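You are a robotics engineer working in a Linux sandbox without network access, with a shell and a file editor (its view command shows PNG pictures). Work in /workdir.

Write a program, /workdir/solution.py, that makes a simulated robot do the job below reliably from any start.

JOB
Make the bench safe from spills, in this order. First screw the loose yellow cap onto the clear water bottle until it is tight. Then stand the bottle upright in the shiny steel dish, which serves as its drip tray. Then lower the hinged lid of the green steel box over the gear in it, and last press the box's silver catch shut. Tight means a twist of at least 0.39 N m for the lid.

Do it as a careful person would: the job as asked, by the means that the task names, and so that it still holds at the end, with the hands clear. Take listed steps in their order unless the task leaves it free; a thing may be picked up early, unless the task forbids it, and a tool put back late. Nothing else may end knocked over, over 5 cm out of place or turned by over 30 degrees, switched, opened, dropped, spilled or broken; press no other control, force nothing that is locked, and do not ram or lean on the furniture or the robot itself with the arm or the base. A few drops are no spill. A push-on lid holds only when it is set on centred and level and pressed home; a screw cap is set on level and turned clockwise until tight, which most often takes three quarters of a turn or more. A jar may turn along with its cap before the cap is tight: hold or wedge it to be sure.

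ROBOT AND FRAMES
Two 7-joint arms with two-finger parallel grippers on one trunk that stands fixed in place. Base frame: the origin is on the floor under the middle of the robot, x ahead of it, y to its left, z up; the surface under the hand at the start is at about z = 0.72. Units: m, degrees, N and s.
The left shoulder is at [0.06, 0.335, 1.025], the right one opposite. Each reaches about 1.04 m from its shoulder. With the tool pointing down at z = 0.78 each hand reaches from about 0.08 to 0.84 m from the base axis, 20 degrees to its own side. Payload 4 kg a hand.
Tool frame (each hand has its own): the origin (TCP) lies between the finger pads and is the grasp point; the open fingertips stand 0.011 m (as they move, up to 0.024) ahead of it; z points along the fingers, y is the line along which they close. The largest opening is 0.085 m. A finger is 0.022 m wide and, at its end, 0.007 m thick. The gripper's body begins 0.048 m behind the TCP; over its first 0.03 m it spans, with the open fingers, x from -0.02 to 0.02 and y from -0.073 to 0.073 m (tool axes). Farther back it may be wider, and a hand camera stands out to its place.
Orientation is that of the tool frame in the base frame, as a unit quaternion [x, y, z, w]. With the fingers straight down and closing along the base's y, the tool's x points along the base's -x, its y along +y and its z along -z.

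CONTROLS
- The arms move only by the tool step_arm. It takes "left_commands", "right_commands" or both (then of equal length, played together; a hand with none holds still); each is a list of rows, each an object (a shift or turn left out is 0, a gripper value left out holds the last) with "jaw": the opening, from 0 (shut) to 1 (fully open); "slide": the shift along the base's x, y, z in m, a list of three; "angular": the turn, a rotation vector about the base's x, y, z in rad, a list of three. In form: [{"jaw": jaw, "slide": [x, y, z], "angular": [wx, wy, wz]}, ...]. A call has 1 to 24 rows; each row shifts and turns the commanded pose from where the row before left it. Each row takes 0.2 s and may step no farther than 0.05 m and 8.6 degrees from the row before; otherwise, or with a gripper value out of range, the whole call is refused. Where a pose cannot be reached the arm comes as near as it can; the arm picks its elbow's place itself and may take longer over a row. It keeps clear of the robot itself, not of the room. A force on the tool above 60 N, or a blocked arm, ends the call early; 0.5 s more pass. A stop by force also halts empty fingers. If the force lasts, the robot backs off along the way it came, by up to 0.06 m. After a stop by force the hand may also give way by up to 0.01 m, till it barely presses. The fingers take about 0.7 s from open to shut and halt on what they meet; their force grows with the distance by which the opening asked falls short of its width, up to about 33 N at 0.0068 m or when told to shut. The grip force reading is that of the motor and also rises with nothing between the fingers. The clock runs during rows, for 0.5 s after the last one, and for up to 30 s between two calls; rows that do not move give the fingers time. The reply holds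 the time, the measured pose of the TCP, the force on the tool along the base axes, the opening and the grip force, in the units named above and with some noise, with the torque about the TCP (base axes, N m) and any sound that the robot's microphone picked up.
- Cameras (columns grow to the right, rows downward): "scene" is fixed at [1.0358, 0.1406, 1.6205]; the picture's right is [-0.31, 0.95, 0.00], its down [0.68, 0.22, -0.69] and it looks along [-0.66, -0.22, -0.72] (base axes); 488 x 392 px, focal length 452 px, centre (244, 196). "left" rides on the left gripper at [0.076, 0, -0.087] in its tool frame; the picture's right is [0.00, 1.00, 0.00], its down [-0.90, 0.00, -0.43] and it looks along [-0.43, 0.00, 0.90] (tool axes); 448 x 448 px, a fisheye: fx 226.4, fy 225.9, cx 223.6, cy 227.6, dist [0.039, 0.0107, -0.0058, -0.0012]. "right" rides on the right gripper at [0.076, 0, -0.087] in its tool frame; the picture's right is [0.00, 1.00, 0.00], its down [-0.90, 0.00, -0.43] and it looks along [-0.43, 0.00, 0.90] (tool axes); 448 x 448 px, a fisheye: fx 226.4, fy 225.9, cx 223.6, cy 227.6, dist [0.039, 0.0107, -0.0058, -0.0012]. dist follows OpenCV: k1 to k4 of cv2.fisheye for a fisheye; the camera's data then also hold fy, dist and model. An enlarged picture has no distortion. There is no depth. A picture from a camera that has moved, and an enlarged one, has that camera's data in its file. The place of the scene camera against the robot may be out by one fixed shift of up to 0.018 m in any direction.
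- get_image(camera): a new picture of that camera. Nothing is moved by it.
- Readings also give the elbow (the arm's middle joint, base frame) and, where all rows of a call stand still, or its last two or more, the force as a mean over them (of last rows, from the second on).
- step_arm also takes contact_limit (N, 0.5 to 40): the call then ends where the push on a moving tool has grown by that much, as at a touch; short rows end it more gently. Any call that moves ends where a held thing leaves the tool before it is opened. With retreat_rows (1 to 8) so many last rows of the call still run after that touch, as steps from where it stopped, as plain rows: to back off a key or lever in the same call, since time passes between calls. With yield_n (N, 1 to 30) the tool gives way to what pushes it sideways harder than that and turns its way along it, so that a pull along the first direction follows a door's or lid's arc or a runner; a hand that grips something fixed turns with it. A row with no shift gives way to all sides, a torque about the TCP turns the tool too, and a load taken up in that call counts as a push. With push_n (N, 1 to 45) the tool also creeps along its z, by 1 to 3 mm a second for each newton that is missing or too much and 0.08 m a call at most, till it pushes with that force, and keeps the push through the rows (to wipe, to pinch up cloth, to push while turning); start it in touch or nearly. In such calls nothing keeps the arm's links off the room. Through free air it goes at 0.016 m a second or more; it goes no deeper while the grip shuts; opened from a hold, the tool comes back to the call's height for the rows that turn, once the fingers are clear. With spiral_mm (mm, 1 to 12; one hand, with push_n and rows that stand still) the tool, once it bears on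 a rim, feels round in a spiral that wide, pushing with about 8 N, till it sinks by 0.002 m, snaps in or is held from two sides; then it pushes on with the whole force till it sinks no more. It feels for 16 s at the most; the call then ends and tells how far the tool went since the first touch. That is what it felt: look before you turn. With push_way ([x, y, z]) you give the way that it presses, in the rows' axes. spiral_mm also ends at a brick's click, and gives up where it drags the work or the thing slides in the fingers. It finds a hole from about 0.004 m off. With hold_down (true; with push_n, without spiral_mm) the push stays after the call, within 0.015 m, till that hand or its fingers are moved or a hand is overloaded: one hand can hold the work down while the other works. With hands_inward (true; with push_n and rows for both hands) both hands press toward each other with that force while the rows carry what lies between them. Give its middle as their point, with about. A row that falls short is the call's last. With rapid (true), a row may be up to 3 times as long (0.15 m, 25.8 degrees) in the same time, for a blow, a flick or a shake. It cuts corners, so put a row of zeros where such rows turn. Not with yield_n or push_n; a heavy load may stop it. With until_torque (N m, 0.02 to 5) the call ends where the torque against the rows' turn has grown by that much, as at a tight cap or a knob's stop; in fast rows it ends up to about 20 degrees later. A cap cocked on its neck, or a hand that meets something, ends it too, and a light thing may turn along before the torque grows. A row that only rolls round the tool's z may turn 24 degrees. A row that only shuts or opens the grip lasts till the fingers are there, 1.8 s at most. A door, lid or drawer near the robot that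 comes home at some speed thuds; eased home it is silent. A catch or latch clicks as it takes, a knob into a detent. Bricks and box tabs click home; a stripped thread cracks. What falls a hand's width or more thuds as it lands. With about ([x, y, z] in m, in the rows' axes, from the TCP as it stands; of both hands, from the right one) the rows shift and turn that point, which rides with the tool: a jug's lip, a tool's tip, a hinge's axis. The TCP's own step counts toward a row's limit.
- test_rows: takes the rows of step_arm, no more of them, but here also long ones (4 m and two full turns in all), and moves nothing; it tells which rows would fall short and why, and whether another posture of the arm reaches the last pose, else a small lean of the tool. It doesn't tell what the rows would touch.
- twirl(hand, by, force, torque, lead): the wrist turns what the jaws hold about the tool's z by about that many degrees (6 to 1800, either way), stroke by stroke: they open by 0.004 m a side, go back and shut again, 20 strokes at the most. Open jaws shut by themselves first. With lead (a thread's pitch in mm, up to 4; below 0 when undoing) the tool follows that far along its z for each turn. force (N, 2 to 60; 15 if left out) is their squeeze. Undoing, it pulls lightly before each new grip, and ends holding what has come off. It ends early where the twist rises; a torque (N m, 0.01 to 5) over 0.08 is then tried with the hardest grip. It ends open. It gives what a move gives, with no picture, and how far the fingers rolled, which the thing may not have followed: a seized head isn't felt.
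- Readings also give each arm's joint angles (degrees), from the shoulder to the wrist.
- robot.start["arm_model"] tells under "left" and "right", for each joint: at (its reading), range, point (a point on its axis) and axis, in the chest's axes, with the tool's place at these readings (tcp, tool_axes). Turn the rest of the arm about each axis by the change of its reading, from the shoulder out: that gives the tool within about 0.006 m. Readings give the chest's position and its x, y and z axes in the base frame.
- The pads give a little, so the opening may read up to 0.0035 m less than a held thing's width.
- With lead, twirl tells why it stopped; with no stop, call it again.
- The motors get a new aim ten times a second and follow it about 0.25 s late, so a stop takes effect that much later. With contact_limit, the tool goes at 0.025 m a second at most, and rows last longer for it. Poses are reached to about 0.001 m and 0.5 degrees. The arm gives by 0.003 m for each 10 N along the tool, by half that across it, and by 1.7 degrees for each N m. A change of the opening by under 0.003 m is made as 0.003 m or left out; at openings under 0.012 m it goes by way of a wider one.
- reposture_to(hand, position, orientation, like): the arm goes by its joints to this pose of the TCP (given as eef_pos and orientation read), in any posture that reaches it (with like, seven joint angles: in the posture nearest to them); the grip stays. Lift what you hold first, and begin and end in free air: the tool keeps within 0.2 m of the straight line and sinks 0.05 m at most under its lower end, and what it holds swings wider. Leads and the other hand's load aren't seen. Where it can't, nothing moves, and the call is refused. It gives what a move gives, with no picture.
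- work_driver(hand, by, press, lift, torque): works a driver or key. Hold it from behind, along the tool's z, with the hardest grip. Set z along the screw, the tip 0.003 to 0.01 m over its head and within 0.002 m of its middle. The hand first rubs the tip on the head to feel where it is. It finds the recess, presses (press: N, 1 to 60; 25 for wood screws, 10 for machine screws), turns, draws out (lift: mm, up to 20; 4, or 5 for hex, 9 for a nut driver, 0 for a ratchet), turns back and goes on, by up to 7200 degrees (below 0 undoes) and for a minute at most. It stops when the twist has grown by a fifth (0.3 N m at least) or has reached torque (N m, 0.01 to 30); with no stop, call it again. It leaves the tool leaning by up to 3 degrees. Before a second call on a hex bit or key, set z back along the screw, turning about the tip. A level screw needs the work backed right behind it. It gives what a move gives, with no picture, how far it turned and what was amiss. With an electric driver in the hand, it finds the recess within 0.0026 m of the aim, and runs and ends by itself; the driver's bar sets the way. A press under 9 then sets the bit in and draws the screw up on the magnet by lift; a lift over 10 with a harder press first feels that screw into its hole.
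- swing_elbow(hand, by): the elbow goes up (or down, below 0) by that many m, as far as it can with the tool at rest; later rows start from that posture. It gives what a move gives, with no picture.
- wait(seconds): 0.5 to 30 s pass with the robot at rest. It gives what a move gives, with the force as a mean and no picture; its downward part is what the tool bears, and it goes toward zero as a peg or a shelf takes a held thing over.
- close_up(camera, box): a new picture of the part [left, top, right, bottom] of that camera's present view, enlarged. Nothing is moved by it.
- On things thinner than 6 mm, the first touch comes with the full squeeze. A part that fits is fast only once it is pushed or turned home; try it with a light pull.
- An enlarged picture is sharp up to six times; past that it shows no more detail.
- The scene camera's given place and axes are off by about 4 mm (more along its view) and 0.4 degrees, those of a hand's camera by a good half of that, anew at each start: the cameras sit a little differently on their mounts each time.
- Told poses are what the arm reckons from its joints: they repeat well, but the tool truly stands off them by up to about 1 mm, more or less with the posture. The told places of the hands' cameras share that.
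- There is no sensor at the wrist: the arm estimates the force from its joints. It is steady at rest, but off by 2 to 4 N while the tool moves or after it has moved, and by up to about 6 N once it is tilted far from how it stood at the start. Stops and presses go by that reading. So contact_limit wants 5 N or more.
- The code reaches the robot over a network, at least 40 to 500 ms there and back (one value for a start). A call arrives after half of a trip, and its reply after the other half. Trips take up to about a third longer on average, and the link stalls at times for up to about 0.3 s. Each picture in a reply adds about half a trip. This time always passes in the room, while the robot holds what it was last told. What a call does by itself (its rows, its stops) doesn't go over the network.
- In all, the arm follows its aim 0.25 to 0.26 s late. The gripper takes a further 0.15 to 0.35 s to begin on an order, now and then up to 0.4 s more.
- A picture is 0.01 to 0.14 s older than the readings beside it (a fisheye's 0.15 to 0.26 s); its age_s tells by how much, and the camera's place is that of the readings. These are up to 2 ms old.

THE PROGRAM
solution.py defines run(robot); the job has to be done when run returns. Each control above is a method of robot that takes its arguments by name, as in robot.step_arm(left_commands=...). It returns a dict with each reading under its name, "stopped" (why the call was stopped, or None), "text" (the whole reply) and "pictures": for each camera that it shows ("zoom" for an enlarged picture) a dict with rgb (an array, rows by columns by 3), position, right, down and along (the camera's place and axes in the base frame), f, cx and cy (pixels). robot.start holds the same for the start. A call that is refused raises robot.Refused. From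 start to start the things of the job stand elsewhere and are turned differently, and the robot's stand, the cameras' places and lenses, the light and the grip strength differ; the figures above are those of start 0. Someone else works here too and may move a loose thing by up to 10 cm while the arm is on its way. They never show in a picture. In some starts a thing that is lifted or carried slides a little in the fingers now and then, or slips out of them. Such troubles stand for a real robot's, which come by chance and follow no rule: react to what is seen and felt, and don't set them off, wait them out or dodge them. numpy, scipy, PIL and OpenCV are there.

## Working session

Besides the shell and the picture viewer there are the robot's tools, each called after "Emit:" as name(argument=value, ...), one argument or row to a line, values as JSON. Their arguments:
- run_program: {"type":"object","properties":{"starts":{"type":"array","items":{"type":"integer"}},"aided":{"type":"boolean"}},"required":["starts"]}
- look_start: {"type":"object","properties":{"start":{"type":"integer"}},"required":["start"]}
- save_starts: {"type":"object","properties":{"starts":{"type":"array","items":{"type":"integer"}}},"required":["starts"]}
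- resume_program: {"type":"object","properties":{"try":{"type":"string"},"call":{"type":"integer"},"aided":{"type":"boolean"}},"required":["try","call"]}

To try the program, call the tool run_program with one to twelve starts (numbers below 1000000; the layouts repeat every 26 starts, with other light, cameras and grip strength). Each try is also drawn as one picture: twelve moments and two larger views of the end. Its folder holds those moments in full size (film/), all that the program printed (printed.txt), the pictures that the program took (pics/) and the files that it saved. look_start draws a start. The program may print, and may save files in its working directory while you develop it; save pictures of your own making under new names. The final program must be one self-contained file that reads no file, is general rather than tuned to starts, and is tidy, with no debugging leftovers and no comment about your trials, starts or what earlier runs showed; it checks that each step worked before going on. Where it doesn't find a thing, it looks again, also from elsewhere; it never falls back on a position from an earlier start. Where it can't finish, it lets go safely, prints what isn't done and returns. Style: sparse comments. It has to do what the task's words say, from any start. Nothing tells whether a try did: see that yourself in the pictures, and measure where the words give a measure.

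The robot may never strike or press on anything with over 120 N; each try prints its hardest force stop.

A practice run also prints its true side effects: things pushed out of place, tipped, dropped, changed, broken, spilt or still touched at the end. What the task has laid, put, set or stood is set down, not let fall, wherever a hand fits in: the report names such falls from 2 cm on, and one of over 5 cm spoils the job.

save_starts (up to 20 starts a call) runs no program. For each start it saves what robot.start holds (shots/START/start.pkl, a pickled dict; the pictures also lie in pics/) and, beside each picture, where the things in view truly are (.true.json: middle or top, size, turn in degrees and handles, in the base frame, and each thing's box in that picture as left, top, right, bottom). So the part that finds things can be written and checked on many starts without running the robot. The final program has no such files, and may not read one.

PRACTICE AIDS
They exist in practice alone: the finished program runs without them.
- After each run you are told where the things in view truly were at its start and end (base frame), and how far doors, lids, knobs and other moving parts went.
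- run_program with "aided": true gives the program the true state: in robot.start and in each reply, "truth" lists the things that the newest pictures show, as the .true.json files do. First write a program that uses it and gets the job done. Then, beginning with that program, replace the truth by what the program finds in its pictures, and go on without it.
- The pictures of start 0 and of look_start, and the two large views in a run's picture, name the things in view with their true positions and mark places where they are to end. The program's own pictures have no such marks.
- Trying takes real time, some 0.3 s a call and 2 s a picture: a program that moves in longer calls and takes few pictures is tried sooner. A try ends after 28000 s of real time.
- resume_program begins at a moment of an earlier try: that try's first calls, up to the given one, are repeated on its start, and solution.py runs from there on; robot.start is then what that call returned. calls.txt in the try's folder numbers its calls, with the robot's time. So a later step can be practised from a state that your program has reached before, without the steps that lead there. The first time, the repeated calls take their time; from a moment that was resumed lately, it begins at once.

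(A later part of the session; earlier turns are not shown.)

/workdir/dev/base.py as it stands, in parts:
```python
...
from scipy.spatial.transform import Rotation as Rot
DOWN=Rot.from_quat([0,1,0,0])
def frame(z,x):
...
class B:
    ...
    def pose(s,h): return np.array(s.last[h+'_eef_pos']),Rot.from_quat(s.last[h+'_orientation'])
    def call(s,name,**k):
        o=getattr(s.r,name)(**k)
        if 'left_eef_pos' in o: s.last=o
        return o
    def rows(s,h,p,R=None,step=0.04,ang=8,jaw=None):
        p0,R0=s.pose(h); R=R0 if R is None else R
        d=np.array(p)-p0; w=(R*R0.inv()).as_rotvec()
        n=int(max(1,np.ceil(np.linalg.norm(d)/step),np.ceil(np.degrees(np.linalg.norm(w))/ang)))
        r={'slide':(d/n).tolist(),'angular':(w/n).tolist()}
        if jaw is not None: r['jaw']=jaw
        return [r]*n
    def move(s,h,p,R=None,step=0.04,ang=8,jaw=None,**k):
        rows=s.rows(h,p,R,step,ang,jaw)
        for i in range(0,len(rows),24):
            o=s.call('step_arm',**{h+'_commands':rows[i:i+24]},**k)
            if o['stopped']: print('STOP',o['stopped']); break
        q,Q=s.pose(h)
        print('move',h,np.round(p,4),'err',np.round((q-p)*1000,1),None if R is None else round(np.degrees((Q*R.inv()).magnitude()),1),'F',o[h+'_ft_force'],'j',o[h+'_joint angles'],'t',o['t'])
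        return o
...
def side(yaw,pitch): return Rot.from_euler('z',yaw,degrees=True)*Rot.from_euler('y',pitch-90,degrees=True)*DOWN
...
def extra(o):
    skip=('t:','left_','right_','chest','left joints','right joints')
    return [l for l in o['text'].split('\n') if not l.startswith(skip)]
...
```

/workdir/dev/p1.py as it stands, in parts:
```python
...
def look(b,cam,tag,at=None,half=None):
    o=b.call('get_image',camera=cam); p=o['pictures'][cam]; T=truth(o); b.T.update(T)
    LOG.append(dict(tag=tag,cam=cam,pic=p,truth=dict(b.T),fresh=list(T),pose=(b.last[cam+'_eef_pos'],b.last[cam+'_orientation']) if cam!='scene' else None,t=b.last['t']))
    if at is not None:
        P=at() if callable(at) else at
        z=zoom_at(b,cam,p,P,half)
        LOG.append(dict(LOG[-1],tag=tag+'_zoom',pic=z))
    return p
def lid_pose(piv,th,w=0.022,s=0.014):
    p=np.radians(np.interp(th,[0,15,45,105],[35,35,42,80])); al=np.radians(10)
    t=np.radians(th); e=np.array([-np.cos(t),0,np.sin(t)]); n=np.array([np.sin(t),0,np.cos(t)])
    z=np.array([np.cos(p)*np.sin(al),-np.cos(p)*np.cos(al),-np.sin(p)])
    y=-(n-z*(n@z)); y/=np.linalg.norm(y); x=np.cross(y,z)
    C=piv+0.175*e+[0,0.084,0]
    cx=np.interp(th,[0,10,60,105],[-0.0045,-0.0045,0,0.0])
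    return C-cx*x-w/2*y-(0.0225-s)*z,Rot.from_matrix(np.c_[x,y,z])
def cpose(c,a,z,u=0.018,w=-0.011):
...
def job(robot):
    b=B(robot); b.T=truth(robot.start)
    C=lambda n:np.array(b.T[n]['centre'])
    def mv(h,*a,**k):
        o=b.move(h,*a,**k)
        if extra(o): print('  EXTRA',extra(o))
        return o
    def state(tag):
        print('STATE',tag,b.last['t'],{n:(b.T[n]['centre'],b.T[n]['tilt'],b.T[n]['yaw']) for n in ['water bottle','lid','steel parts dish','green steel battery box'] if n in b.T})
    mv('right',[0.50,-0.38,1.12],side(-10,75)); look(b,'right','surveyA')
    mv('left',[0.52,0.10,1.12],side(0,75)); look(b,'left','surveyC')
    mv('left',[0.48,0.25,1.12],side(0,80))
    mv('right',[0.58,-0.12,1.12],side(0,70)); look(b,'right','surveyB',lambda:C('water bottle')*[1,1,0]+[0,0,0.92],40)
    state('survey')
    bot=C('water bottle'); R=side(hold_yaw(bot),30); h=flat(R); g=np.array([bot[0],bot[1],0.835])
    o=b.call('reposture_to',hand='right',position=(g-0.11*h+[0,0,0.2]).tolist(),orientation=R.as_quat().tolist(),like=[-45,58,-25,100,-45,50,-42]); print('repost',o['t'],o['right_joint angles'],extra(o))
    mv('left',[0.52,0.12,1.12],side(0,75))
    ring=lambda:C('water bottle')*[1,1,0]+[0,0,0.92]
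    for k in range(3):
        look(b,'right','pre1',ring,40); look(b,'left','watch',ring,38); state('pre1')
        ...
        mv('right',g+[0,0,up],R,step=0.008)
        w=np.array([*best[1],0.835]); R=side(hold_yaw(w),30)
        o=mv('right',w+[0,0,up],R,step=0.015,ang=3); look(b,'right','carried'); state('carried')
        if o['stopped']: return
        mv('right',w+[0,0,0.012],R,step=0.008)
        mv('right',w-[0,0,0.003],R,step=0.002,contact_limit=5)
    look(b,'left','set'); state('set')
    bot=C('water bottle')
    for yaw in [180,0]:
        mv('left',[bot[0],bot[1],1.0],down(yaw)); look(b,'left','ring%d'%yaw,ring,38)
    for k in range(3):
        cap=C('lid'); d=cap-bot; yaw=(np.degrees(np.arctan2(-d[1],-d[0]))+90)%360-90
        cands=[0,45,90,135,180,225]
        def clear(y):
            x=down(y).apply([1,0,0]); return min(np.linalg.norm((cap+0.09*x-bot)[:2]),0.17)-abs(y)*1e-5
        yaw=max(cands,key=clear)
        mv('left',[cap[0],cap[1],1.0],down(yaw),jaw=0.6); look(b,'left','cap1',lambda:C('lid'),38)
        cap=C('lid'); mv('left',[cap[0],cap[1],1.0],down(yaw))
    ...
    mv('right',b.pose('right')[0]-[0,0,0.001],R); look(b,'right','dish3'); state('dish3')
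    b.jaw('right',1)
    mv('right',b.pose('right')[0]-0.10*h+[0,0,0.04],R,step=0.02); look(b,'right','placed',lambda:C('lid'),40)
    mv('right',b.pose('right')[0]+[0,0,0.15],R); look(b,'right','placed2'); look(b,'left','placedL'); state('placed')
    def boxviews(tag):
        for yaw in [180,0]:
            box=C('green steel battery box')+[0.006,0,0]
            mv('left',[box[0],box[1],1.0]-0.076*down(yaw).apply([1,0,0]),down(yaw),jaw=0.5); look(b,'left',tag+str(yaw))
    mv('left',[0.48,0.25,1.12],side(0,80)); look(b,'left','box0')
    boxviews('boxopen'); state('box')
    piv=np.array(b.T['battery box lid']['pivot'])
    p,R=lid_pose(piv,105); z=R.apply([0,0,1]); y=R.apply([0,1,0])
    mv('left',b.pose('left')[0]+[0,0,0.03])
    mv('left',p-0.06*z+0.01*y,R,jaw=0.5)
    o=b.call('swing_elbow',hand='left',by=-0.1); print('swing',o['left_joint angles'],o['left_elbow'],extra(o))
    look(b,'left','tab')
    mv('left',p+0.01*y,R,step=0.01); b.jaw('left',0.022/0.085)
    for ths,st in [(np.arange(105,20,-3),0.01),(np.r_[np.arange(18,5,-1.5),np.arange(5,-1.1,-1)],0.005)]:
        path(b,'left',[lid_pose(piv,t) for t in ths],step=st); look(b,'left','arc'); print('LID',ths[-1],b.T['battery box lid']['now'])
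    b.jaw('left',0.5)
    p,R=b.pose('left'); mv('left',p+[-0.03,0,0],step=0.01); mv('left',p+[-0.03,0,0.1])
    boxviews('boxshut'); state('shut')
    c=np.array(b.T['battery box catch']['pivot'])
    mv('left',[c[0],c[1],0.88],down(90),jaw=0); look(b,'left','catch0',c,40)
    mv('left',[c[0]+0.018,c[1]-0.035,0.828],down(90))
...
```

```bash
cd /workdir && cut -c1-330 runs/015_start1/printed.txt | head -120
```

```text
move right [ 0.5  -0.38  1.12] err [-0.1 -1.1 -0.1] 0.3 F [0.8, -0.1, 0.3] j [-8.5, 6.9, -2.7, 87.4, 1.3, 70.9, 175.6] t 2.4
move left [0.52 0.1  1.12] err [-0.1 -0.2 -0.6] 0.3 F [-0.2, -1.2, 1.4] j [8.3, 21.5, -35.3, 72.3, 22.2, 78.7, 137.2] t 3.8
move left [0.48 0.25 1.12] err [ 0.7 -0.8  0.8] 0.5 F [0.2, 0.7, 0.0] j [-14.8, 11.2, -34.1, 83.1, 9.7, 78.5, 160.8] t 6.0
move right [ 0.58 -0.12  1.12] err [ 0.3 -1.1 -0.1] 0.3 F [1.0, -2.3, -0.2] j [18.3, 21.7, -13.5, 70.1, 16.0, 71.9, 147.2] t 8.7
STATE survey 8.7 {'water bottle': ([0.669, -0.168, 0.826], 0, 180.0), 'lid': ([0.47, -0.05, 0.726], 0, -90.0), 'steel parts dish': ([0.59, -0.397, 0.741], 0, 8.0), 'green steel battery box': ([0.484, 0.2, 0.757], 0, -90.0)}
repost 21.1 [-39.2, 36.3, -27.3, 92.6, -53.7, 58.4, -66.0] []
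move left [0.52 0.12 1.12] err [-1.   1.  -0.3] 0.3 F [-1.7, -0.8, 1.8] j [4.8, 19.6, -35.9, 74.9, 21.2, 77.2, 139.4] t 23.2
STATE pre1 23.2 {'water bottle': ([0.669, -0.168, 0.826], 0, 180.0), 'lid': ([0.47, -0.05, 0.726], 0, -90.0), 'steel parts dish': ([0.59, -0.397, 0.741], 0, 8.0), 'green steel battery box': ([0.484, 0.2, 0.757], 0, -90.0)}
move right [ 0.622  -0.2674  1.035 ] err [0. 0. 0.] 0.4 F [-0.4, -0.2, -0.4] j [-39.4, 36.6, -27.5, 92.8, -54.1, 58.5, -65.5] t 24.3
move right [ 0.622  -0.2674  0.875 ] err [-0.1  0.3  0.7] 0.2 F [-0.6, 0.6, 0.0] j [-40.5, 54.1, -29.8, 99.0, -58.3, 44.1, -44.6] t 25.9
STATE pre2 25.9 {'water bottle': ([0.669, -0.168, 0.826], 0, 180.0), 'lid': ([0.47, -0.05, 0.726], 0, -90.0), 'steel parts dish': ([0.59, -0.397, 0.741], 0, 8.0), 'green steel battery box': ([0.484, 0.2, 0.757], 0, -90.0)}
move right [ 0.669 -0.168  0.835] err [-0.1  0.1 -1.3] 0.4 F [-1.5, -1.1, -0.9] j [-28.9, 61.3, -32.9, 94.4, -65.4, 33.0, -42.5] t 27.8
jaw right 0.0601 36.7 None
STATE held 29.7 {'water bottle': ([0.67, -0.168, 0.827], 0, 179.0), 'lid': ([0.47, -0.05, 0.726], 0, -90.0), 'steel parts dish': ([0.59, -0.397, 0.741], 0, 8.0), 'green steel battery box': ([0.484, 0.2, 0.757], 0, -90.0)}
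spot (np.float64(0.25500784301664137), array([ 0.414, -0.17 ]), np.False_)
move right [ 0.669 -0.168  0.847] err [ 0.  -0.9 -0.6] 0.4 F [0.1, 1.5, -7.2] j [-29.0, 59.8, -32.8, 94.7, -65.4, 33.7, -43.8] t 30.8
move right [ 0.414 -0.17   0.847] err [-0.5 -0.8 -0.4] 0.3 F [-3.1, 1.8, -5.2] j [-23.7, 58.0, -26.1, 94.6, -26.2, 71.3, -38.6] t 35.4
STATE carried 35.4 {'water bottle': ([0.414, -0.169, 0.839], 0, -124.0), 'lid': ([0.47, -0.05, 0.726], 0, -90.0), 'steel parts dish': ([0.59, -0.397, 0.741], 0, 8.0), 'green steel battery box': ([0.484, 0.2, 0.757], 0, -90.0)}
move right [ 0.414 -0.17   0.847] err [ 0.5  0.6 -0.6] 0.2 F [-3.9, 1.5, -5.3] j [-23.8, 57.9, -26.1, 94.8, -26.6, 70.9, -38.6] t 36.2
move right [ 0.414 -0.17   0.832] err [-0.8 -0.5  2. ] 0.5 F [-3.3, 2.8, -0.5] j [-23.8, 59.1, -25.7, 95.2, -26.3, 69.5, -37.4] t 38.4
STATE set 38.4 {'water bottle': ([0.414, -0.169, 0.827], 0, -124.0), 'lid': ([0.47, -0.05, 0.726], 0, -90.0), 'steel parts dish': ([0.59, -0.397, 0.741], 0, 8.0), 'green steel battery box': ([0.484, 0.2, 0.757], 0, -90.0)}
move left [ 0.414 -0.169  1.   ] err [-1.3 -0.2  0.1] 0.3 F [-0.3, -0.7, 2.7] j [54.2, 45.2, -1.2, 46.9, 0.8, 88.1, -55.0] t 43.6
move left [ 0.414 -0.169  1.   ] err [0.5 0.4 0.1] 29.7 F [0.0, -0.7, 2.2] j [78.1, 67.3, 104.3, 48.6, -80.8, 115.3, -174.8] t 49.3
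  EXTRA ['left hand out of reach, approached as far as the arm can: row 20 (row 20: joint 6, 7 at its end (1 is at the shoulder); short by 0.0 m and 6.0 degrees)']
move left [ 0.47 -0.05  1.  ] err [-0.2 -0.8  0.5] 0.3 F [-0.9, -2.7, -0.7] j [71.4, 46.8, 65.8, 65.1, -41.7, 90.9, -15.7] t 53.8
move left [ 0.47 -0.05  1.  ] err [ 0.2  0.  -0.5] 0.2 F [-1.3, -1.2, 0.7] j [71.4, 46.8, 65.8, 65.4, -41.6, 90.7, -15.3] t 54.8
move left [ 0.47 -0.05  0.79] err [-0.2 -1.   1.3] 0.3 F [-0.5, 0.0, 0.8] j [71.6, 60.3, 57.8, 82.2, -53.0, 66.8, -5.9] t 57.3
STATE cap2 57.3 {'water bottle': ([0.414, -0.169, 0.827], 0, -124.0), 'lid': ([0.47, -0.05, 0.726], 0, -90.0), 'steel parts dish': ([0.59, -0.397, 0.741], 0, 8.0), 'green steel battery box': ([0.484, 0.2, 0.757], 0, -90.0)}
move left [ 0.47  -0.05   0.752] err [ 0.6 -0.1 -0.7] 0.6 F [-0.4, -0.4, 1.8] j [70.6, 64.0, 56.0, 82.6, -56.0, 64.1, -4.7] t 58.4
STOP stopped in row 9 (left hand): the force on the tool changed by as much as was asked; the commanded pose now lies on the row's line, as far along as the tool got
move left [ 0.47  -0.05   0.735] err [-0.5 -0.2  5.8] 0.3 F [-0.4, -0.3, 3.4] j [70.7, 64.5, 55.1, 83.5, -56.7, 62.2, -3.6] t 60.6
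  EXTRA ["stopped in row 9 (left hand): the force on the tool changed by as much as was asked; the commanded pose now lies on the row's line, as far along as the tool got"]
TOUCH 0.7408
move left [ 0.47   -0.05    0.7448] err [ 0.5  0.4 -1. ] 0.2 F [-1.2, -0.5, 1.5] j [70.6, 64.2, 55.2, 83.3, -56.4, 62.4, -3.8] t 62.1
jaw left 0.0316 37.1 None
STATE capheld 64.0 {'water bottle': ([0.414, -0.169, 0.827], 0, -124.0), 'lid': ([0.47, -0.049, 0.727], 0, -90.0), 'steel parts dish': ([0.59, -0.397, 0.741], 0, 8.0), 'green steel battery box': ([0.484, 0.2, 0.757], 0, -90.0)}
move left [ 0.47 -0.05  1.  ] err [0.  0.2 1.2] 0.3 F [-1.9, -1.2, -1.5] j [71.3, 46.6, 65.6, 65.2, -41.4, 90.8, -15.8] t 66.9
move left [ 0.414 -0.169  1.   ] err [ 8.5 16.2 -1.7] 25.2 F [-1.2, 0.9, 1.5] j [77.9, 69.3, 109.4, 52.7, -84.0, 117.1, -175.0] t 72.0
  EXTRA ['left hand out of reach, approached as far as the arm can: row 21 (row 21: joint 6, 7 at its end (1 is at the shoulder); short by 0.006 m and 7.0 degrees)']
STATE over 72.0 {'water bottle': ([0.414, -0.169, 0.827], 0, -124.0), 'lid': ([0.423, -0.153, 0.982], 0, 51.0), 'steel parts dish': ([0.59, -0.397, 0.741], 0, 8.0), 'green steel battery box': ([0.484, 0.2, 0.757], 0, -90.0)}
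move left [ 0.4135 -0.1688  0.975 ] err [ 7.7 15.8 23. ] 24.7 F [-0.3, 2.1, 1.2] j [78.1, 69.2, 109.3, 53.0, -83.9, 117.1, -175.4] t 73.0
  EXTRA ['left hand out of reach, approached as far as the arm can: row 1 (row 1: joint 6, 7 at its end (1 is at the shoulder); short by 0.007 m and 6.0 degrees)']
STATE near 73.0 {'water bottle': ([0.414, -0.169, 0.827], 0, -124.0), 'lid': ([0.421, -0.153, 0.981], 0, 51.0), 'steel parts dish': ([0.59, -0.397, 0.741], 0, 8.0), 'green steel battery box': ([0.484, 0.2, 0.757], 0, -90.0)}
move left [ 0.4142 -0.169   0.975 ] err [ 5.9 15.6 22.4] 24.6 F [-0.8, -0.7, 0.8] j [78.3, 69.3, 109.4, 52.8, -83.5, 117.1, -175.6] t 74.1
  EXTRA ['left hand out of reach, approached as far as the arm can: row 1 (row 1: joint 6, 7 at its end (1 is at the shoulder); short by 0.007 m and 6.0 degrees)']
STATE near 74.1 {'water bottle': ([0.414, -0.169, 0.827], 0, -124.0), 'lid': ([0.421, -0.153, 0.98], 1, 51.0), 'steel parts dish': ([0.59, -0.397, 0.741], 0, 8.0), 'green steel battery box': ([0.484, 0.2, 0.757], 0, -90.0)}
move left [ 0.4201 -0.1534  0.935 ] err [-6.3 22.4 22. ] 15.0 F [-0.2, -2.0, 1.4] j [82.2, 76.8, 117.2, 69.1, -88.6, 117.5, -175.2] t 82.1
STATE seat 82.1 {'water bottle': ([0.414, -0.169, 0.827], 0, -124.0), 'lid': ([0.415, -0.132, 0.94], 3, 61.0), 'steel parts dish': ([0.59, -0.397, 0.741], 0, 8.0), 'green steel battery box': ([0.484, 0.2, 0.757], 0, -90.0)}
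['left hand out of reach, approached as far as the arm can: row 3 (row 3: joint 7 at its end (1 is at the shoulder); short by 0.0 m and 0.0 degrees)', 'the left tool went since the first touch: [0.0051, 0.004, -0.0337]', 'stopped in row 3 (left hand): it sank and bears again, or is held from two sides; the commanded pose is now 
STATE seat 95.8 {'water bottle': ([0.413, -0.169, 0.827], 0, -124.0), 'lid': ([0.42, -0.128, 0.899], 4, 62.0), 'steel parts dish': ([0.59, -0.397, 0.741], 0, 8.0), 'green steel battery box': ([0.484, 0.2, 0.757], 0, -90.0)}
jaw left 0.0468 0.1 None
STATE rest 97.1 {'water bottle': ([0.413, -0.171, 0.827], 2, -125.0), 'lid': ([0.498, -0.038, 0.736], 48, -63.0), 'steel parts dish': ([0.59, -0.397, 0.741], 0, 8.0), 'green steel battery box': ([0.484, 0.2, 0.757], 0, -90.0)}
move left [ 0.498  -0.038   0.7555] err [-1.6 -2.8  0.2] 0.5 F [0.4, -0.2, 0.2] j [74.4, 86.1, 93.9, 80.2, -87.2, 94.7, -173.8] t 98.9
TWIRL 101.8 ['fingers rolled: 0.0', 'strokes: 0', 'stopped: the jaws are shut, and hold nothing'] the jaws are shut, and hold nothing [0.4964, -0.0404, 0.7558] [74.4, 86.2, 93.9, 80.3, -87.2, 94.6, -173.7]
TWIRL 103.9 ['fingers rolled: 0.0', 'strokes: 0', 'stopped: the jaws are shut, and hold nothing'] the jaws are shut, and hold nothing [0.4964, -0.0404, 0.7558] [74.4, 86.2, 93.9, 80.3, -87.2, 94.6, -173.7]
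TWIRL 105.9 ['fingers rolled: 0.0', 'strokes: 0', 'stopped: the jaws are shut, and hold nothing'] the jaws are shut, and hold nothing [0.4964, -0.0404, 0.7558] [74.4, 86.2, 93.9, 80.3, -87.2, 94.6, -173.7]
STATE tight 105.9 {'water bottle': ([0.414, -0.17, 0.827], 2, -126.0), 'lid': ([0.541, 0.013, 0.726], 180, -46.0), 'steel parts dish': ([0.59, -0.397, 0.741], 0, 8.0), 'green steel battery box': ([0.484, 0.2, 0.757], 0, -90.0)}
move left [ 0.4964 -0.0404  1.    ] err [ -1.    2.4 -80.8] None F [-0.3, -1.3, 0.9] j [70.4, 80.4, 116.0, 72.2, -88.8, 117.4, -175.2] t 107.8
  EXTRA ['left hand out of reach, approached as far as the arm can: row 5 (row 5: joint 6, 7 at its end (1 is at the shoulder); short by 0.012 m and 0.0 degrees)']
move left [0.54 0.1  1.12] err [-0.5 -0.3  0.2] 0.5 F [0.4, -2.3, 0.0] j [68.6, 53.6, 112.9, 70.9, -63.2, 105.5, -163.4] t 109.9
move right [ 0.4131 -0.1711  0.8946] err [ 0.5  0.3 -0.5] None F [-3.7, 0.4, -6.5] j [-24.4, 52.0, -26.8, 95.2, -27.8, 75.0, -41.0] t 111.8
move right [ 0.5422 -0.4848  0.8946] err [-1.1  0.2 -1.6] 0.1 F [-1.3, 0.8, -7.0] j [-57.5, 52.5, -16.2, 89.2, -46.9, 70.4, -44.4] t 115.7
STATE dish1 115.7 {'water bottle': ([0.543, -0.485, 0.886], 2, 174.0), 'lid': ([0.541, 0.013, 0.726], 180, -46.0), 'steel parts dish': ([0.59, -0.397, 0.741], 0, 8.0), 'green steel battery box': ([0.484, 0.2, 0.757], 0, -90.0)}
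move right [ 0.59   -0.397   0.8946] err [-0.5 -0.2  0.8] 0.1 F [-0.2, 1.3, -4.8] j [-49.0, 50.8, -19.5, 94.3, -53.5, 60.4, -45.5] t 117.6
STATE dish2 117.6 {'water bottle': ([0.591, -0.398, 0.888], 2, 174.0), 'lid': ([0.541, 0.013, 0.726], 180, -46.0), 'steel parts dish': ([0.59, -0.397, 0.741], 0, 8.0), 'green steel battery box': ([0.484, 0.2, 0.757], 0, -90.0)}
move right [ 0.59   -0.397   0.8616] err [ 0.2 -0.5 -0.3] 0.5 F [-0.4, 0.7, -3.7] j [-49.3, 54.7, -19.7, 95.0, -54.8, 57.5, -41.0] t 119.2
STOP stopped in row 9 (right hand): the force on the tool changed by as much as was asked; the commanded pose now lies on the row's line, as far along as the tool got
move right [ 0.59   -0.397   0.8296] err [ 0.3 -0.4 19.6] 0.3 F [-0.8, 1.8, -2.9] j [-49.0, 56.2, -19.4, 94.5, -54.7, 57.1, -40.2] t 121.6
  EXTRA ["stopped in row 9 (right hand): the force on the tool changed by as much as was asked; the commanded pose now lies on the row's line, as far along as the tool got"]
DISHTOUCH 0.014599999999999946
move right [ 0.5903 -0.3974  0.8482] err [0.2 0.2 0.9] 0.3 F [-1.3, 1.7, -2.0] j [-48.7, 56.2, -19.1, 94.0, -54.2, 57.6, -40.6] t 122.4
STATE dish3 122.4 {'water bottle': ([0.592, -0.398, 0.841], 2, 174.0), 'lid': ([0.541, 0.013, 0.726], 180, -46.0), 'steel parts dish': ([0.59, -0.397, 0.741], 0, 8.0), 'green steel battery box': ([0.484, 0.2, 0.757], 0, -90.0)}
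jaw right 0.0852 0.0 None
move right [ 0.5429 -0.4852  0.8881] err [-0.7  0.5  0.1] 0.4 F [0.2, 0.2, 0.4] j [-56.9, 53.0, -15.1, 89.0, -47.8, 70.7, -43.2] t 125.4
move right [ 0.5422 -0.4847  1.0382] err [-0.3 -0.3  0.7] 0.4 F [1.1, 0.7, 0.1] j [-56.5, 38.9, -14.9, 82.9, -47.8, 83.3, -58.7] t 127.0
STATE placed 127.0 {'water bottle': ([0.594, -0.394, 0.84], 0, 174.0), 'lid': ([0.541, 0.013, 0.726], 180, -46.0), 'steel parts dish': ([0.59, -0.397, 0.741], 0, 8.0), 'green steel battery box': ([0.484, 0.2, 0.757], 0, -90.0)}
move left [0.48 0.25 1.12] err [ 0.4 -0.2  0.7] 0.4 F [0.0, -2.3, -0.2] j [66.6, 43.5, 114.1, 86.1, -48.0, 101.0, -142.8] t 129.6
move left [0.414 0.2   1.   ] err [-0.9 -1.3  0.8] 0.4 F [-1.5, -0.4, 0.3] j [69.6, 18.5, 64.5, 103.2, -17.5, 69.2, -0.1] t 134.8
move left [0.566 0.2   1.   ] err [-0.3  1.3  1.1] 0.1 F [-1.3, -2.1, 0.8] j [51.5, 56.3, 93.7, 74.5, -57.7, 101.4, -152.5] t 140.1
STATE box 140.1 {'water bottle': ([0.594, -0.394, 0.84], 0, 174.0), 'lid': ([0.541, 0.013, 0.726], 180, -46.0), 'steel parts dish': ([0.59, -0.397, 0.741], 0, 8.0), 'green steel battery box': ([0.484, 0.2, 0.757], 0, -90.0)}
move left [0.5657 0.2013 1.0311] err [-1.   0.2 -0. ] None F [-0.3, -0.4, 1.1] j [50.7, 54.4, 94.9, 70.7, -56.9, 104.8, -153.8] t 140.9
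move left [0.6162 0.2958 1.0265] err [-35.3 -63.5   2.1] 63.8 F [-1.5, 0.1, 0.5] j [42.2, 62.9, 107.6, 68.2, -71.4, 117.4, -175.4] t 142.5
  EXTRA ['left hand out of reach, approached as far as the arm can: row 5 (row 5: joint 6, 7 at its end (1 is at the shoulder); short by 0.008 m and 7.0 degrees)']
swing [42.2, 62.8, 107.5, 68.2, -71.4, 117.4, -175.3] [0.349, 0.087, 1.212] ['left hand out of reach, approached as far as the arm can: row 1']
move left [0.618  0.2855 0.9674] err [-38.  -52.5  60.3] 63.2 F [-1.3, 0.7, 0.3] j [42.3, 62.9, 107.6, 68.6, -71.3, 117.2, -175.5] t 144.2
  EXTRA ['left hand out of reach, approached as far as the arm can: row 1 (row 1: joint 6, 7 at its end (1 is at the shoulder); short by 0.009 m and 7.0 degrees)']
jaw left 0.022 0.0 None
  EXTRA ['left hand out of reach, approached as far as the arm can: row 1 (row 1: joint 6, 7 at its end (1 is at the shoulder); short by 0.008 m and 6.0 degrees)']
path left [0.4099 0.2843 0.867 ] err [ 77.9 -53.   71.8] 55.9 F [-0.6, -1.7, 1.7] j [57.9, 47.7, 99.3, 128.0, -82.1, 83.4, -104.4] t 149.5
LID 21 105.0
path left [0.3922 0.2839 0.8008] err [-1.5 -0.5 -1.6] 0.4 F [0.3, -1.6, 0.1] j [-3.1, 61.1, 46.2, 125.6, -73.8, 93.2, -79.6] t 158.9
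LID -1.0 105.0
jaw left 0.0428 0.1 None
move left [0.3607 0.2834 0.7994] err [-0.2  1.1  0.3] None F [-0.2, -2.8, 0.3] j [-5.1, 61.6, 47.5, 130.0, -71.5, 92.7, -73.4] t 162.2
move left [0.3607 0.2834 0.8994] err [-0.8 -0.6  0.5] None F [-0.6, -2.0, 0.0] j [0.5, 44.7, 56.4, 130.4, -60.9, 95.5, -87.0] t 163.4
move left [0.414 0.2   1.   ] err [-34.2  56.6 -67.7] 117.3 F [-1.3, -2.0, 1.0] j [-85.2, 34.4, -77.4, 145.0, -57.8, 10.2, -176.3] t 169.9
  EXTRA ['left hand out of reach, approached as far as the arm can: row 8 (row 8: joint 4, 7 at its end (1 is at the shoulder); short by 0.006 m and 8.0 degrees)']
move left [0.566 0.2   1.   ] err [-0.4  0.7 -0.2] 0.4 F [-1.4, 1.2, -1.0] j [42.0, 37.0, 51.6, 74.3, -28.2, 81.6, -172.2] t 174.0
STATE shut 174.0 {'water bottle': ([0.594, -0.394, 0.84], 0, 174.0), 'lid': ([0.541, 0.013, 0.726], 180, -46.0), 'steel parts dish': ([0.59, -0.397, 0.741], 0, 8.0), 'green steel battery box': ([0.484, 0.2, 0.757], 0, -90.0)}
move left [0.403 0.2   0.88 ] err [81.2  1.5 60.3] 45.8 F [-1.3, -0.1, -0.5] j [57.2, 77.8, 120.9, 98.2, -71.8, 117.5, -175.4] t 176.1
  EXTRA ['left hand out of reach, approached as far as the arm can: row 7 (row 7: joint 6, 7 at its end (1 is at the shoulder); short by 0.015 m and 7.0 degrees)']
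move left [0.421 0.165 0.828] err [ 61.8  37.3 111. ] 45.3 F [0.0, 0.0, -1.6] j [57.3, 77.8, 120.7, 98.5, -71.7, 117.4, -175.5] t 177.0
  EXTRA ['left hand out of reach, approached as far as the arm can: row 1 (row 1: joint 6, 7 at its end (1 is at the shoulder); short by 0.021 m and 7.0 degrees)']
move left [0.421 0.165 0.805] err [20.7 51.2 82.1] 35.1 F [-1.4, -1.9, 1.8] j [58.9, 84.4, 122.4, 114.0, -73.7, 117.0, -175.3] t 187.7
  EXTRA ['left hand out of reach, approached as far as the arm can: row 3 (row 3: joint 6, 7 at its end (1 is at the shoulder); short by 0.003 m and 1.0 degrees)']
LIDTOUCH 0.8871
move left [0.421 0.165 0.85 ] err [19.8 51.3 36.2] 34.6 F [-0.4, -1.3, 2.2] j [58.7, 84.2, 122.2, 114.3, -73.7, 117.1, -175.3] t 188.4
  EXTRA ['left hand out of reach, approached as far as the arm can: row 1 (row 1: joint 6, 7 at its end (1 is at the shoulder); short by 0.013 m and 7.0 degrees)']
move left [0.383  0.182  0.9183] err [ 56.1  35.3 -31.5] 34.1 F [-1.6, -1.1, 1.8] j [58.8, 84.2, 122.5, 115.1, -73.7, 116.9, -175.3] t 189.2
  EXTRA ['left hand out of reach, approached as far as the arm can: row 1 (row 1: joint 6, 7 at its end (1 is at the shoulder); short by 0.014 m and 7.0 degrees)']
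move left [0.383  0.182  0.8883] err [55.6 35.6 -1.5] 34.1 F [-1.0, -1.3, 1.7] j [58.9, 84.2, 122.5, 115.2, -73.5, 116.9, -175.2] t 189.9
  EXTRA ['left hand out of reach, approached as far as the arm can: row 1 (row 1: joint 6, 7 at its end (1 is at the shoulder); short by 0.008 m and 5.0 degrees)']
  EXTRA ['left hand out of reach, approached as far as the arm can: row 21 (row 21: joint 6, 7 at its end (1 is at the shoulder); short by 0.002 m and 4.0 degrees)']
  EXTRA ['left hand out of reach, approached as far as the arm can: row 1 (row 1: joint 6, 7 at its end (1 is at the shoulder); short by 0.002 m and 4.0 degrees)']
path left [0.4221 0.1909 0.8883] err [-8.1 36.  -3.1] 123.8 F [-0.6, -1.0, 2.3] j [59.1, 83.9, 124.3, 120.6, -70.6, 117.1, -175.6] t 195.4
move left [0.414  0.2189 0.8852] err [-0.6  5.9  0. ] None F [-0.7, 0.7, 0.8] j [59.4, 84.0, 124.4, 120.6, -70.7, 117.1, -175.9] t 196.2
  EXTRA ['left hand out of reach, approached as far as the arm can: row 1 (row 1: joint 6, 7 at its end (1 is at the shoulder); short by 0.006 m and 0.0 degrees)']
move left [0.414  0.2189 0.9452] err [ -1.7   6.2 -40. ] None F [-0.9, -0.8, -0.1] j [59.6, 81.4, 126.0, 119.5, -68.4, 117.3, -175.3] t 197.0
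  EXTRA ['left hand out of reach, approached as far as the arm can: row 1 (row 1: joint 6, 7 at its end (1 is at the shoulder); short by 0.011 m and 0.0 degrees)']
move left [0.403 0.2   0.88 ] err [ 9.  26.2 25.3] 118.0 F [-0.7, -1.3, 0.8] j [59.3, 81.2, 125.8, 119.6, -68.3, 117.3, -175.3] t 197.7
```

View /workdir/runs/015_start1/film.png

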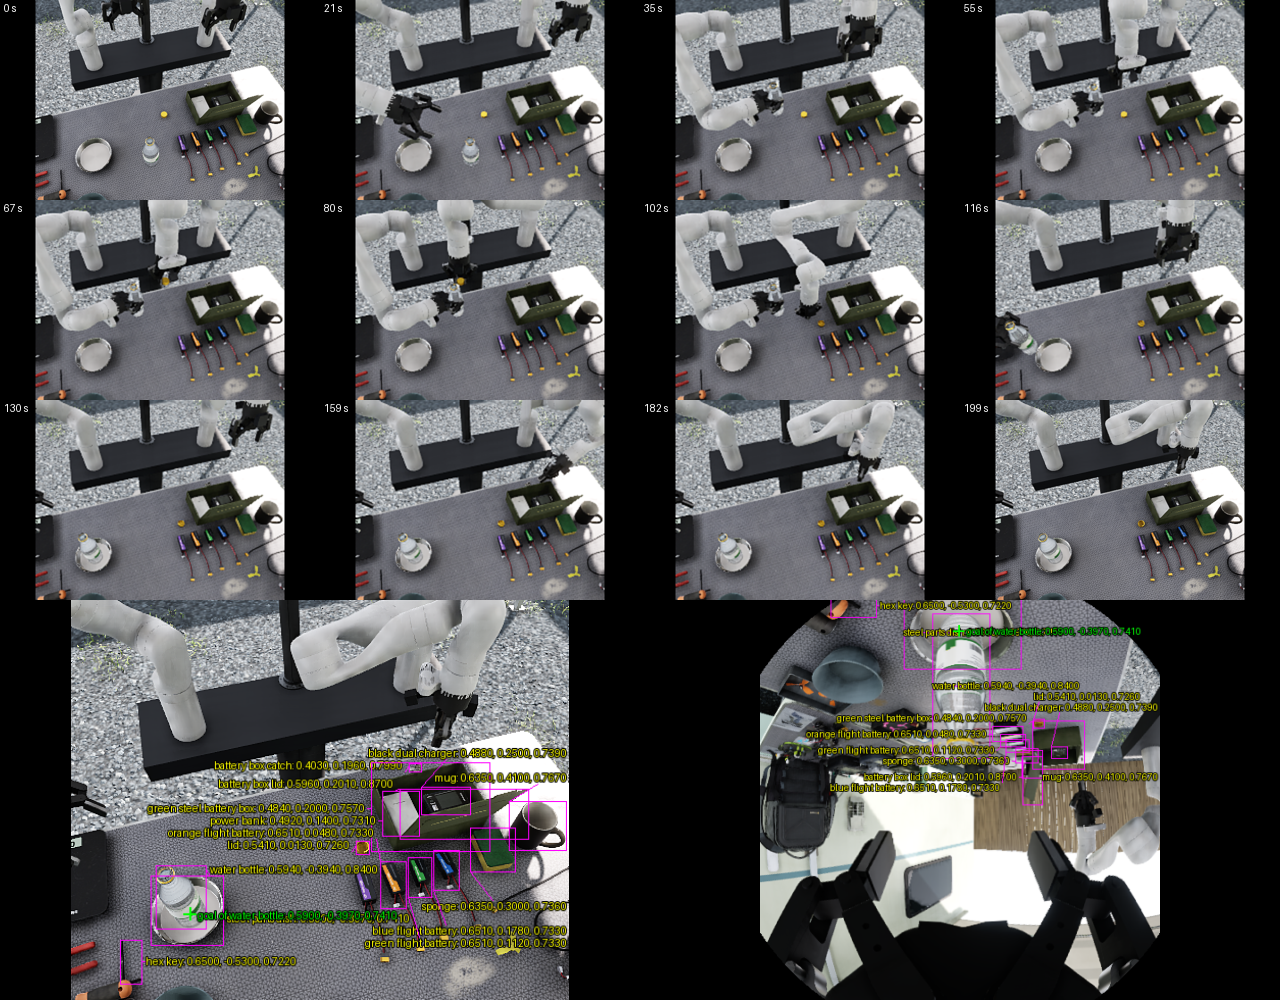

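```bash
cd /workdir && python3 - <<'E'
s=open('dev/base.py').read()
old=s[s.index("    def rows(s,h,p"):s.index("    def move(s,h,p")]
new='''    def rows(s,h,p,R=None,step=0.04,ang=8,jaw=None):
        p0,R0=s.pose(h); R=R0 if R is None else R
        d=np.array(p)-p0
        Z=lambda a:Rot.from_euler('z',a,degrees=True)
        def yaw(R):
            y=R.apply([0,1,0]); return (np.degrees(np.arctan2(-y[0],y[1]))+45)%360-45
        a0,a1=(yaw(R0),yaw(R)) if h=='left' else (0,0)
        S0=Z(-a0)*R0; w=(Z(-a1)*R*S0.inv()).as_rotvec()
        n=int(max(1,np.ceil(np.linalg.norm(d)/step),np.ceil((np.degrees(np.linalg.norm(w))+abs(a1-a0))/ang)))
        Q=[Z(a0+(a1-a0)*k/n)*Rot.from_rotvec(w*k/n)*S0 for k in range(n+1)]
        return [dict(slide=(d/n).tolist(),angular=(Q[k+1]*Q[k].inv()).as_rotvec().tolist(),**({} if jaw is None else {'jaw':jaw})) for k in range(n)]
'''
s=s.replace(old,new)
s=s.replace("DOWN=Rot","import builtins\n_LOGF=open('dev.txt','w') if __name__!='base' else None\ndef print(*a): builtins.print(*a,file=_LOGF,flush=True)\nDOWN=Rot",1)
open('dev/base.py','w').write(s)
s=open('dev/p1.py').read()
s=s.replace("y=-(n-z*(n@z))","y=n-z*(n@z)").replace("return C-cx*x-w/2*y-","return C+cx*x+w/2*y-")
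s=s.replace("p-0.06*z+0.01*y","p-0.06*z-0.01*y").replace("p+0.01*y,R,step","p-0.01*y,R,step")
s=s.replace("    o=b.call('swing_elbow',hand='left',by=-0.1); print('swing',o['left_joint angles'],o['left_elbow'],extra(o))\n","")
s=s.replace("side(-10,75)","side(-20,75)")
s=s.replace("""        for yaw in [180,0]:
            box=""","""        for yaw in ([90,270] if tag=='boxopen' else [270,90]):
            box=""")
s=s.replace("side(0,80)); look(b,'left','box0')","side(10,80)); look(b,'left','box0')").replace("mv('left',[0.48,0.25,1.12],side(0,80))","mv('left',[0.48,0.25,1.12],side(10,80))")
open('dev/p1.py','w').write(s)
E
cat dev/base.py dev/p1.py > solution.py; grep -n "0.01\*y\|w/2" dev/p1.py
```

```text
17:    return C+cx*x+w/2*y-(0.0225-s)*z,Rot.from_matrix(np.c_[x,y,z])
133:    mv('left',p-0.06*z-0.01*y,R,jaw=0.5)
135:    mv('left',p-0.01*y,R,step=0.01); b.jaw('left',0.022/0.085)
```

Emit:
run_program(
  starts=[1,2],
  aided=true,
)

```text
start 1: the program ran to its end; ended at 202 s after 128 calls; force stops 0; side effects: none; picture: runs/016_start1/film.png
truly, at the start (base frame, m): water bottle middle [0.669, -0.168, 0.826], turned 180.0 degrees; steel parts dish middle [0.59, -0.397, 0.741], turned 8.0 degrees; battery box lid middle [0.596, 0.201, 0.87], turned to 105.0 degrees (shut 0.0, open 105.0); battery box catch middle [0.403, 0.196, 0.799], turned to 90.0 degrees (shut 0.0, open 90.0); green steel battery box middle [0.484, 0.2, 0.757], turned -90.0 degrees; black dual charger middle [0.488, 0.25, 0.739], turned -90.0 degrees; power bank middle [0.492, 0.14, 0.731], turned -90.0 degrees
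truly, at the end (base frame, m): water bottle middle [0.594, -0.393, 0.84], turned 166.0 degrees; steel parts dish middle [0.59, -0.397, 0.741], turned 8.0 degrees; battery box lid middle [0.488, 0.201, 0.792], turned to -0.0 degrees (shut 0.0, open 105.0); battery box catch middle [0.407, 0.2, 0.799], turned to -0.0 degrees (shut 0.0, open 90.0); lid middle [0.594, -0.393, 0.944], turned 115.0 degrees; green steel battery box middle [0.484, 0.2, 0.757], turned -90.0 degrees; hex key middle [0.65, -0.53, 0.722], turned 0.0 degrees; kitchen scale middle [0.43, -0.65, 0.729], turned -90.0 degrees; pliers middle [0.617, -0.682, 0.728], turned -85.0 degrees; cross screwdriver middle [0.705, -0.63, 0.735], turned -92.0 degrees; blue flight battery middle [0.651, 0.178, 0.733], turned 3.0 degrees; sponge middle [0.635, 0.3, 0.736]; green flight battery middle [0.651, 0.112, 0.733], turned -2.0 degrees; nut driver middle [0.75, -0.635, 0.735], turned -87.0 degrees; grey wash bowl middle [0.813, -0.435, 0.747], turned -90.0 degrees; mug middle [0.635, 0.41, 0.767], turned 30.0 degrees
truly, parts that move: battery box lid turns from 0 (shut) to 105 (open) degrees: 105 at the start, -0 to 105 on the way, -0 at the end; battery box catch turns from 0 (shut) to 90 (open) degrees: 90 at the start, -0 to 90 on the way, -0 at the end; dual charger current roller turns from 0 (shut) to 360 (open) degrees: -0 at the start, -0 to -0 on the way, -0 at the end; dual charger start key slides from 0 (shut) to 2 (open) mm: -0 at the start, -0 to -0 on the way, -0 at the end; dual charger store key slides from 0 (shut) to 2 (open) mm: -0 at the start, -0 to -0 on the way, -0 at the end; battery checker socket slides from 0 (shut) to 0 (open) mm: -0 at the start, -0 to -0 on the way, -0 at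 the end; dual charger power inlet slides from 0 (shut) to 0 (open) mm: -0 at the start, -0 to -0 on the way, -0 at the end; dual charger right socket slides from 0 (shut) to 0 (open) mm: -0 at the start, -0 to -0 on the way, -0 at the end

start 2: the program ran to its end; ended at 245 s after 131 calls; force stops 0; side effects: none; picture: runs/016_start2/film.png
truly, at the start (base frame, m): water bottle middle [0.726, -0.188, 0.826], turned 59.0 degrees; steel parts dish middle [0.499, -0.224, 0.741], turned -4.0 degrees; battery box lid middle [0.596, 0.301, 0.87], turned to 105.0 degrees (shut 0.0, open 105.0); battery box catch middle [0.403, 0.296, 0.799], turned to 90.0 degrees (shut 0.0, open 90.0); kitchen scale middle [0.43, -0.55, 0.729], turned -90.0 degrees; kitchen scale tare button middle [0.344, -0.605, 0.739], slid to -0.0 (shut 0.0, open 0.002); pliers middle [0.617, -0.582, 0.728], turned -85.0 degrees; green steel battery box middle [0.484, 0.3, 0.757], turned -90.0 degrees; cross screwdriver middle [0.705, -0.53, 0.735], turned -92.0 degrees; power bank middle [0.492, 0.24, 0.731], turned -90.0 degrees; hex key middle [0.65, -0.43, 0.722], turned 0.0 degrees; black dual charger middle [0.488, 0.35, 0.739], turned -90.0 degrees; nut driver middle [0.75, -0.535, 0.735], turned -87.0 degrees
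truly, at the end (base frame, m): water bottle middle [0.499, -0.224, 0.84], turned 106.0 degrees; steel parts dish middle [0.499, -0.224, 0.741], turned -4.0 degrees; battery box lid middle [0.488, 0.301, 0.792], turned to -0.0 degrees (shut 0.0, open 105.0); battery box catch middle [0.407, 0.3, 0.799], turned to -0.0 degrees (shut 0.0, open 90.0); green steel battery box middle [0.484, 0.3, 0.757], turned -90.0 degrees; hex key middle [0.65, -0.43, 0.722], turned 0.0 degrees; kitchen scale middle [0.43, -0.55, 0.729], turned -90.0 degrees; blue flight battery middle [0.651, 0.278, 0.733], turned 3.0 degrees; sponge middle [0.635, 0.4, 0.736]; green flight battery middle [0.651, 0.212, 0.733], turned -2.0 degrees; pliers middle [0.617, -0.582, 0.728], turned -85.0 degrees; cross screwdriver middle [0.705, -0.53, 0.735], turned -92.0 degrees; mug middle [0.635, 0.51, 0.767], turned 30.0 degrees; lid middle [0.487, 0.045, 0.726], turned -150.0 degrees; orange flight battery middle [0.651, 0.148, 0.733], turned 1.0 degrees; grey wash bowl middle [0.813, -0.335, 0.747], turned -90.0 degrees
truly, parts that move: battery box lid turns from 0 (shut) to 105 (open) degrees: 105 at the start, -0 to 105 on the way, -0 at the end; battery box catch turns from 0 (shut) to 90 (open) degrees: 90 at the start, -0 to 90 on the way, -0 at the end; kitchen scale tare button slides from 0 (shut) to 2 (open) mm: -0 at the start, -0 to -0 on the way, -0 at the end; dual charger current roller turns from 0 (shut) to 360 (open) degrees: -0 at the start, -0 to -0 on the way, -0 at the end; dual charger start key slides from 0 (shut) to 2 (open) mm: -0 at the start, -0 to -0 on the way, -0 at the end; dual charger store key slides from 0 (shut) to 2 (open) mm: -0 at the start, -0 to -0 on the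 way, -0 at the end; power station switch turns from -18 (shut) to 18 (open) degrees: -18 at the start, -18 to -18 on the way, -18 at the end; dual charger left socket slides from 0 (shut) to 0 (open) mm: -0 at the start, -0 to -0 on the way, -0 at the end
```

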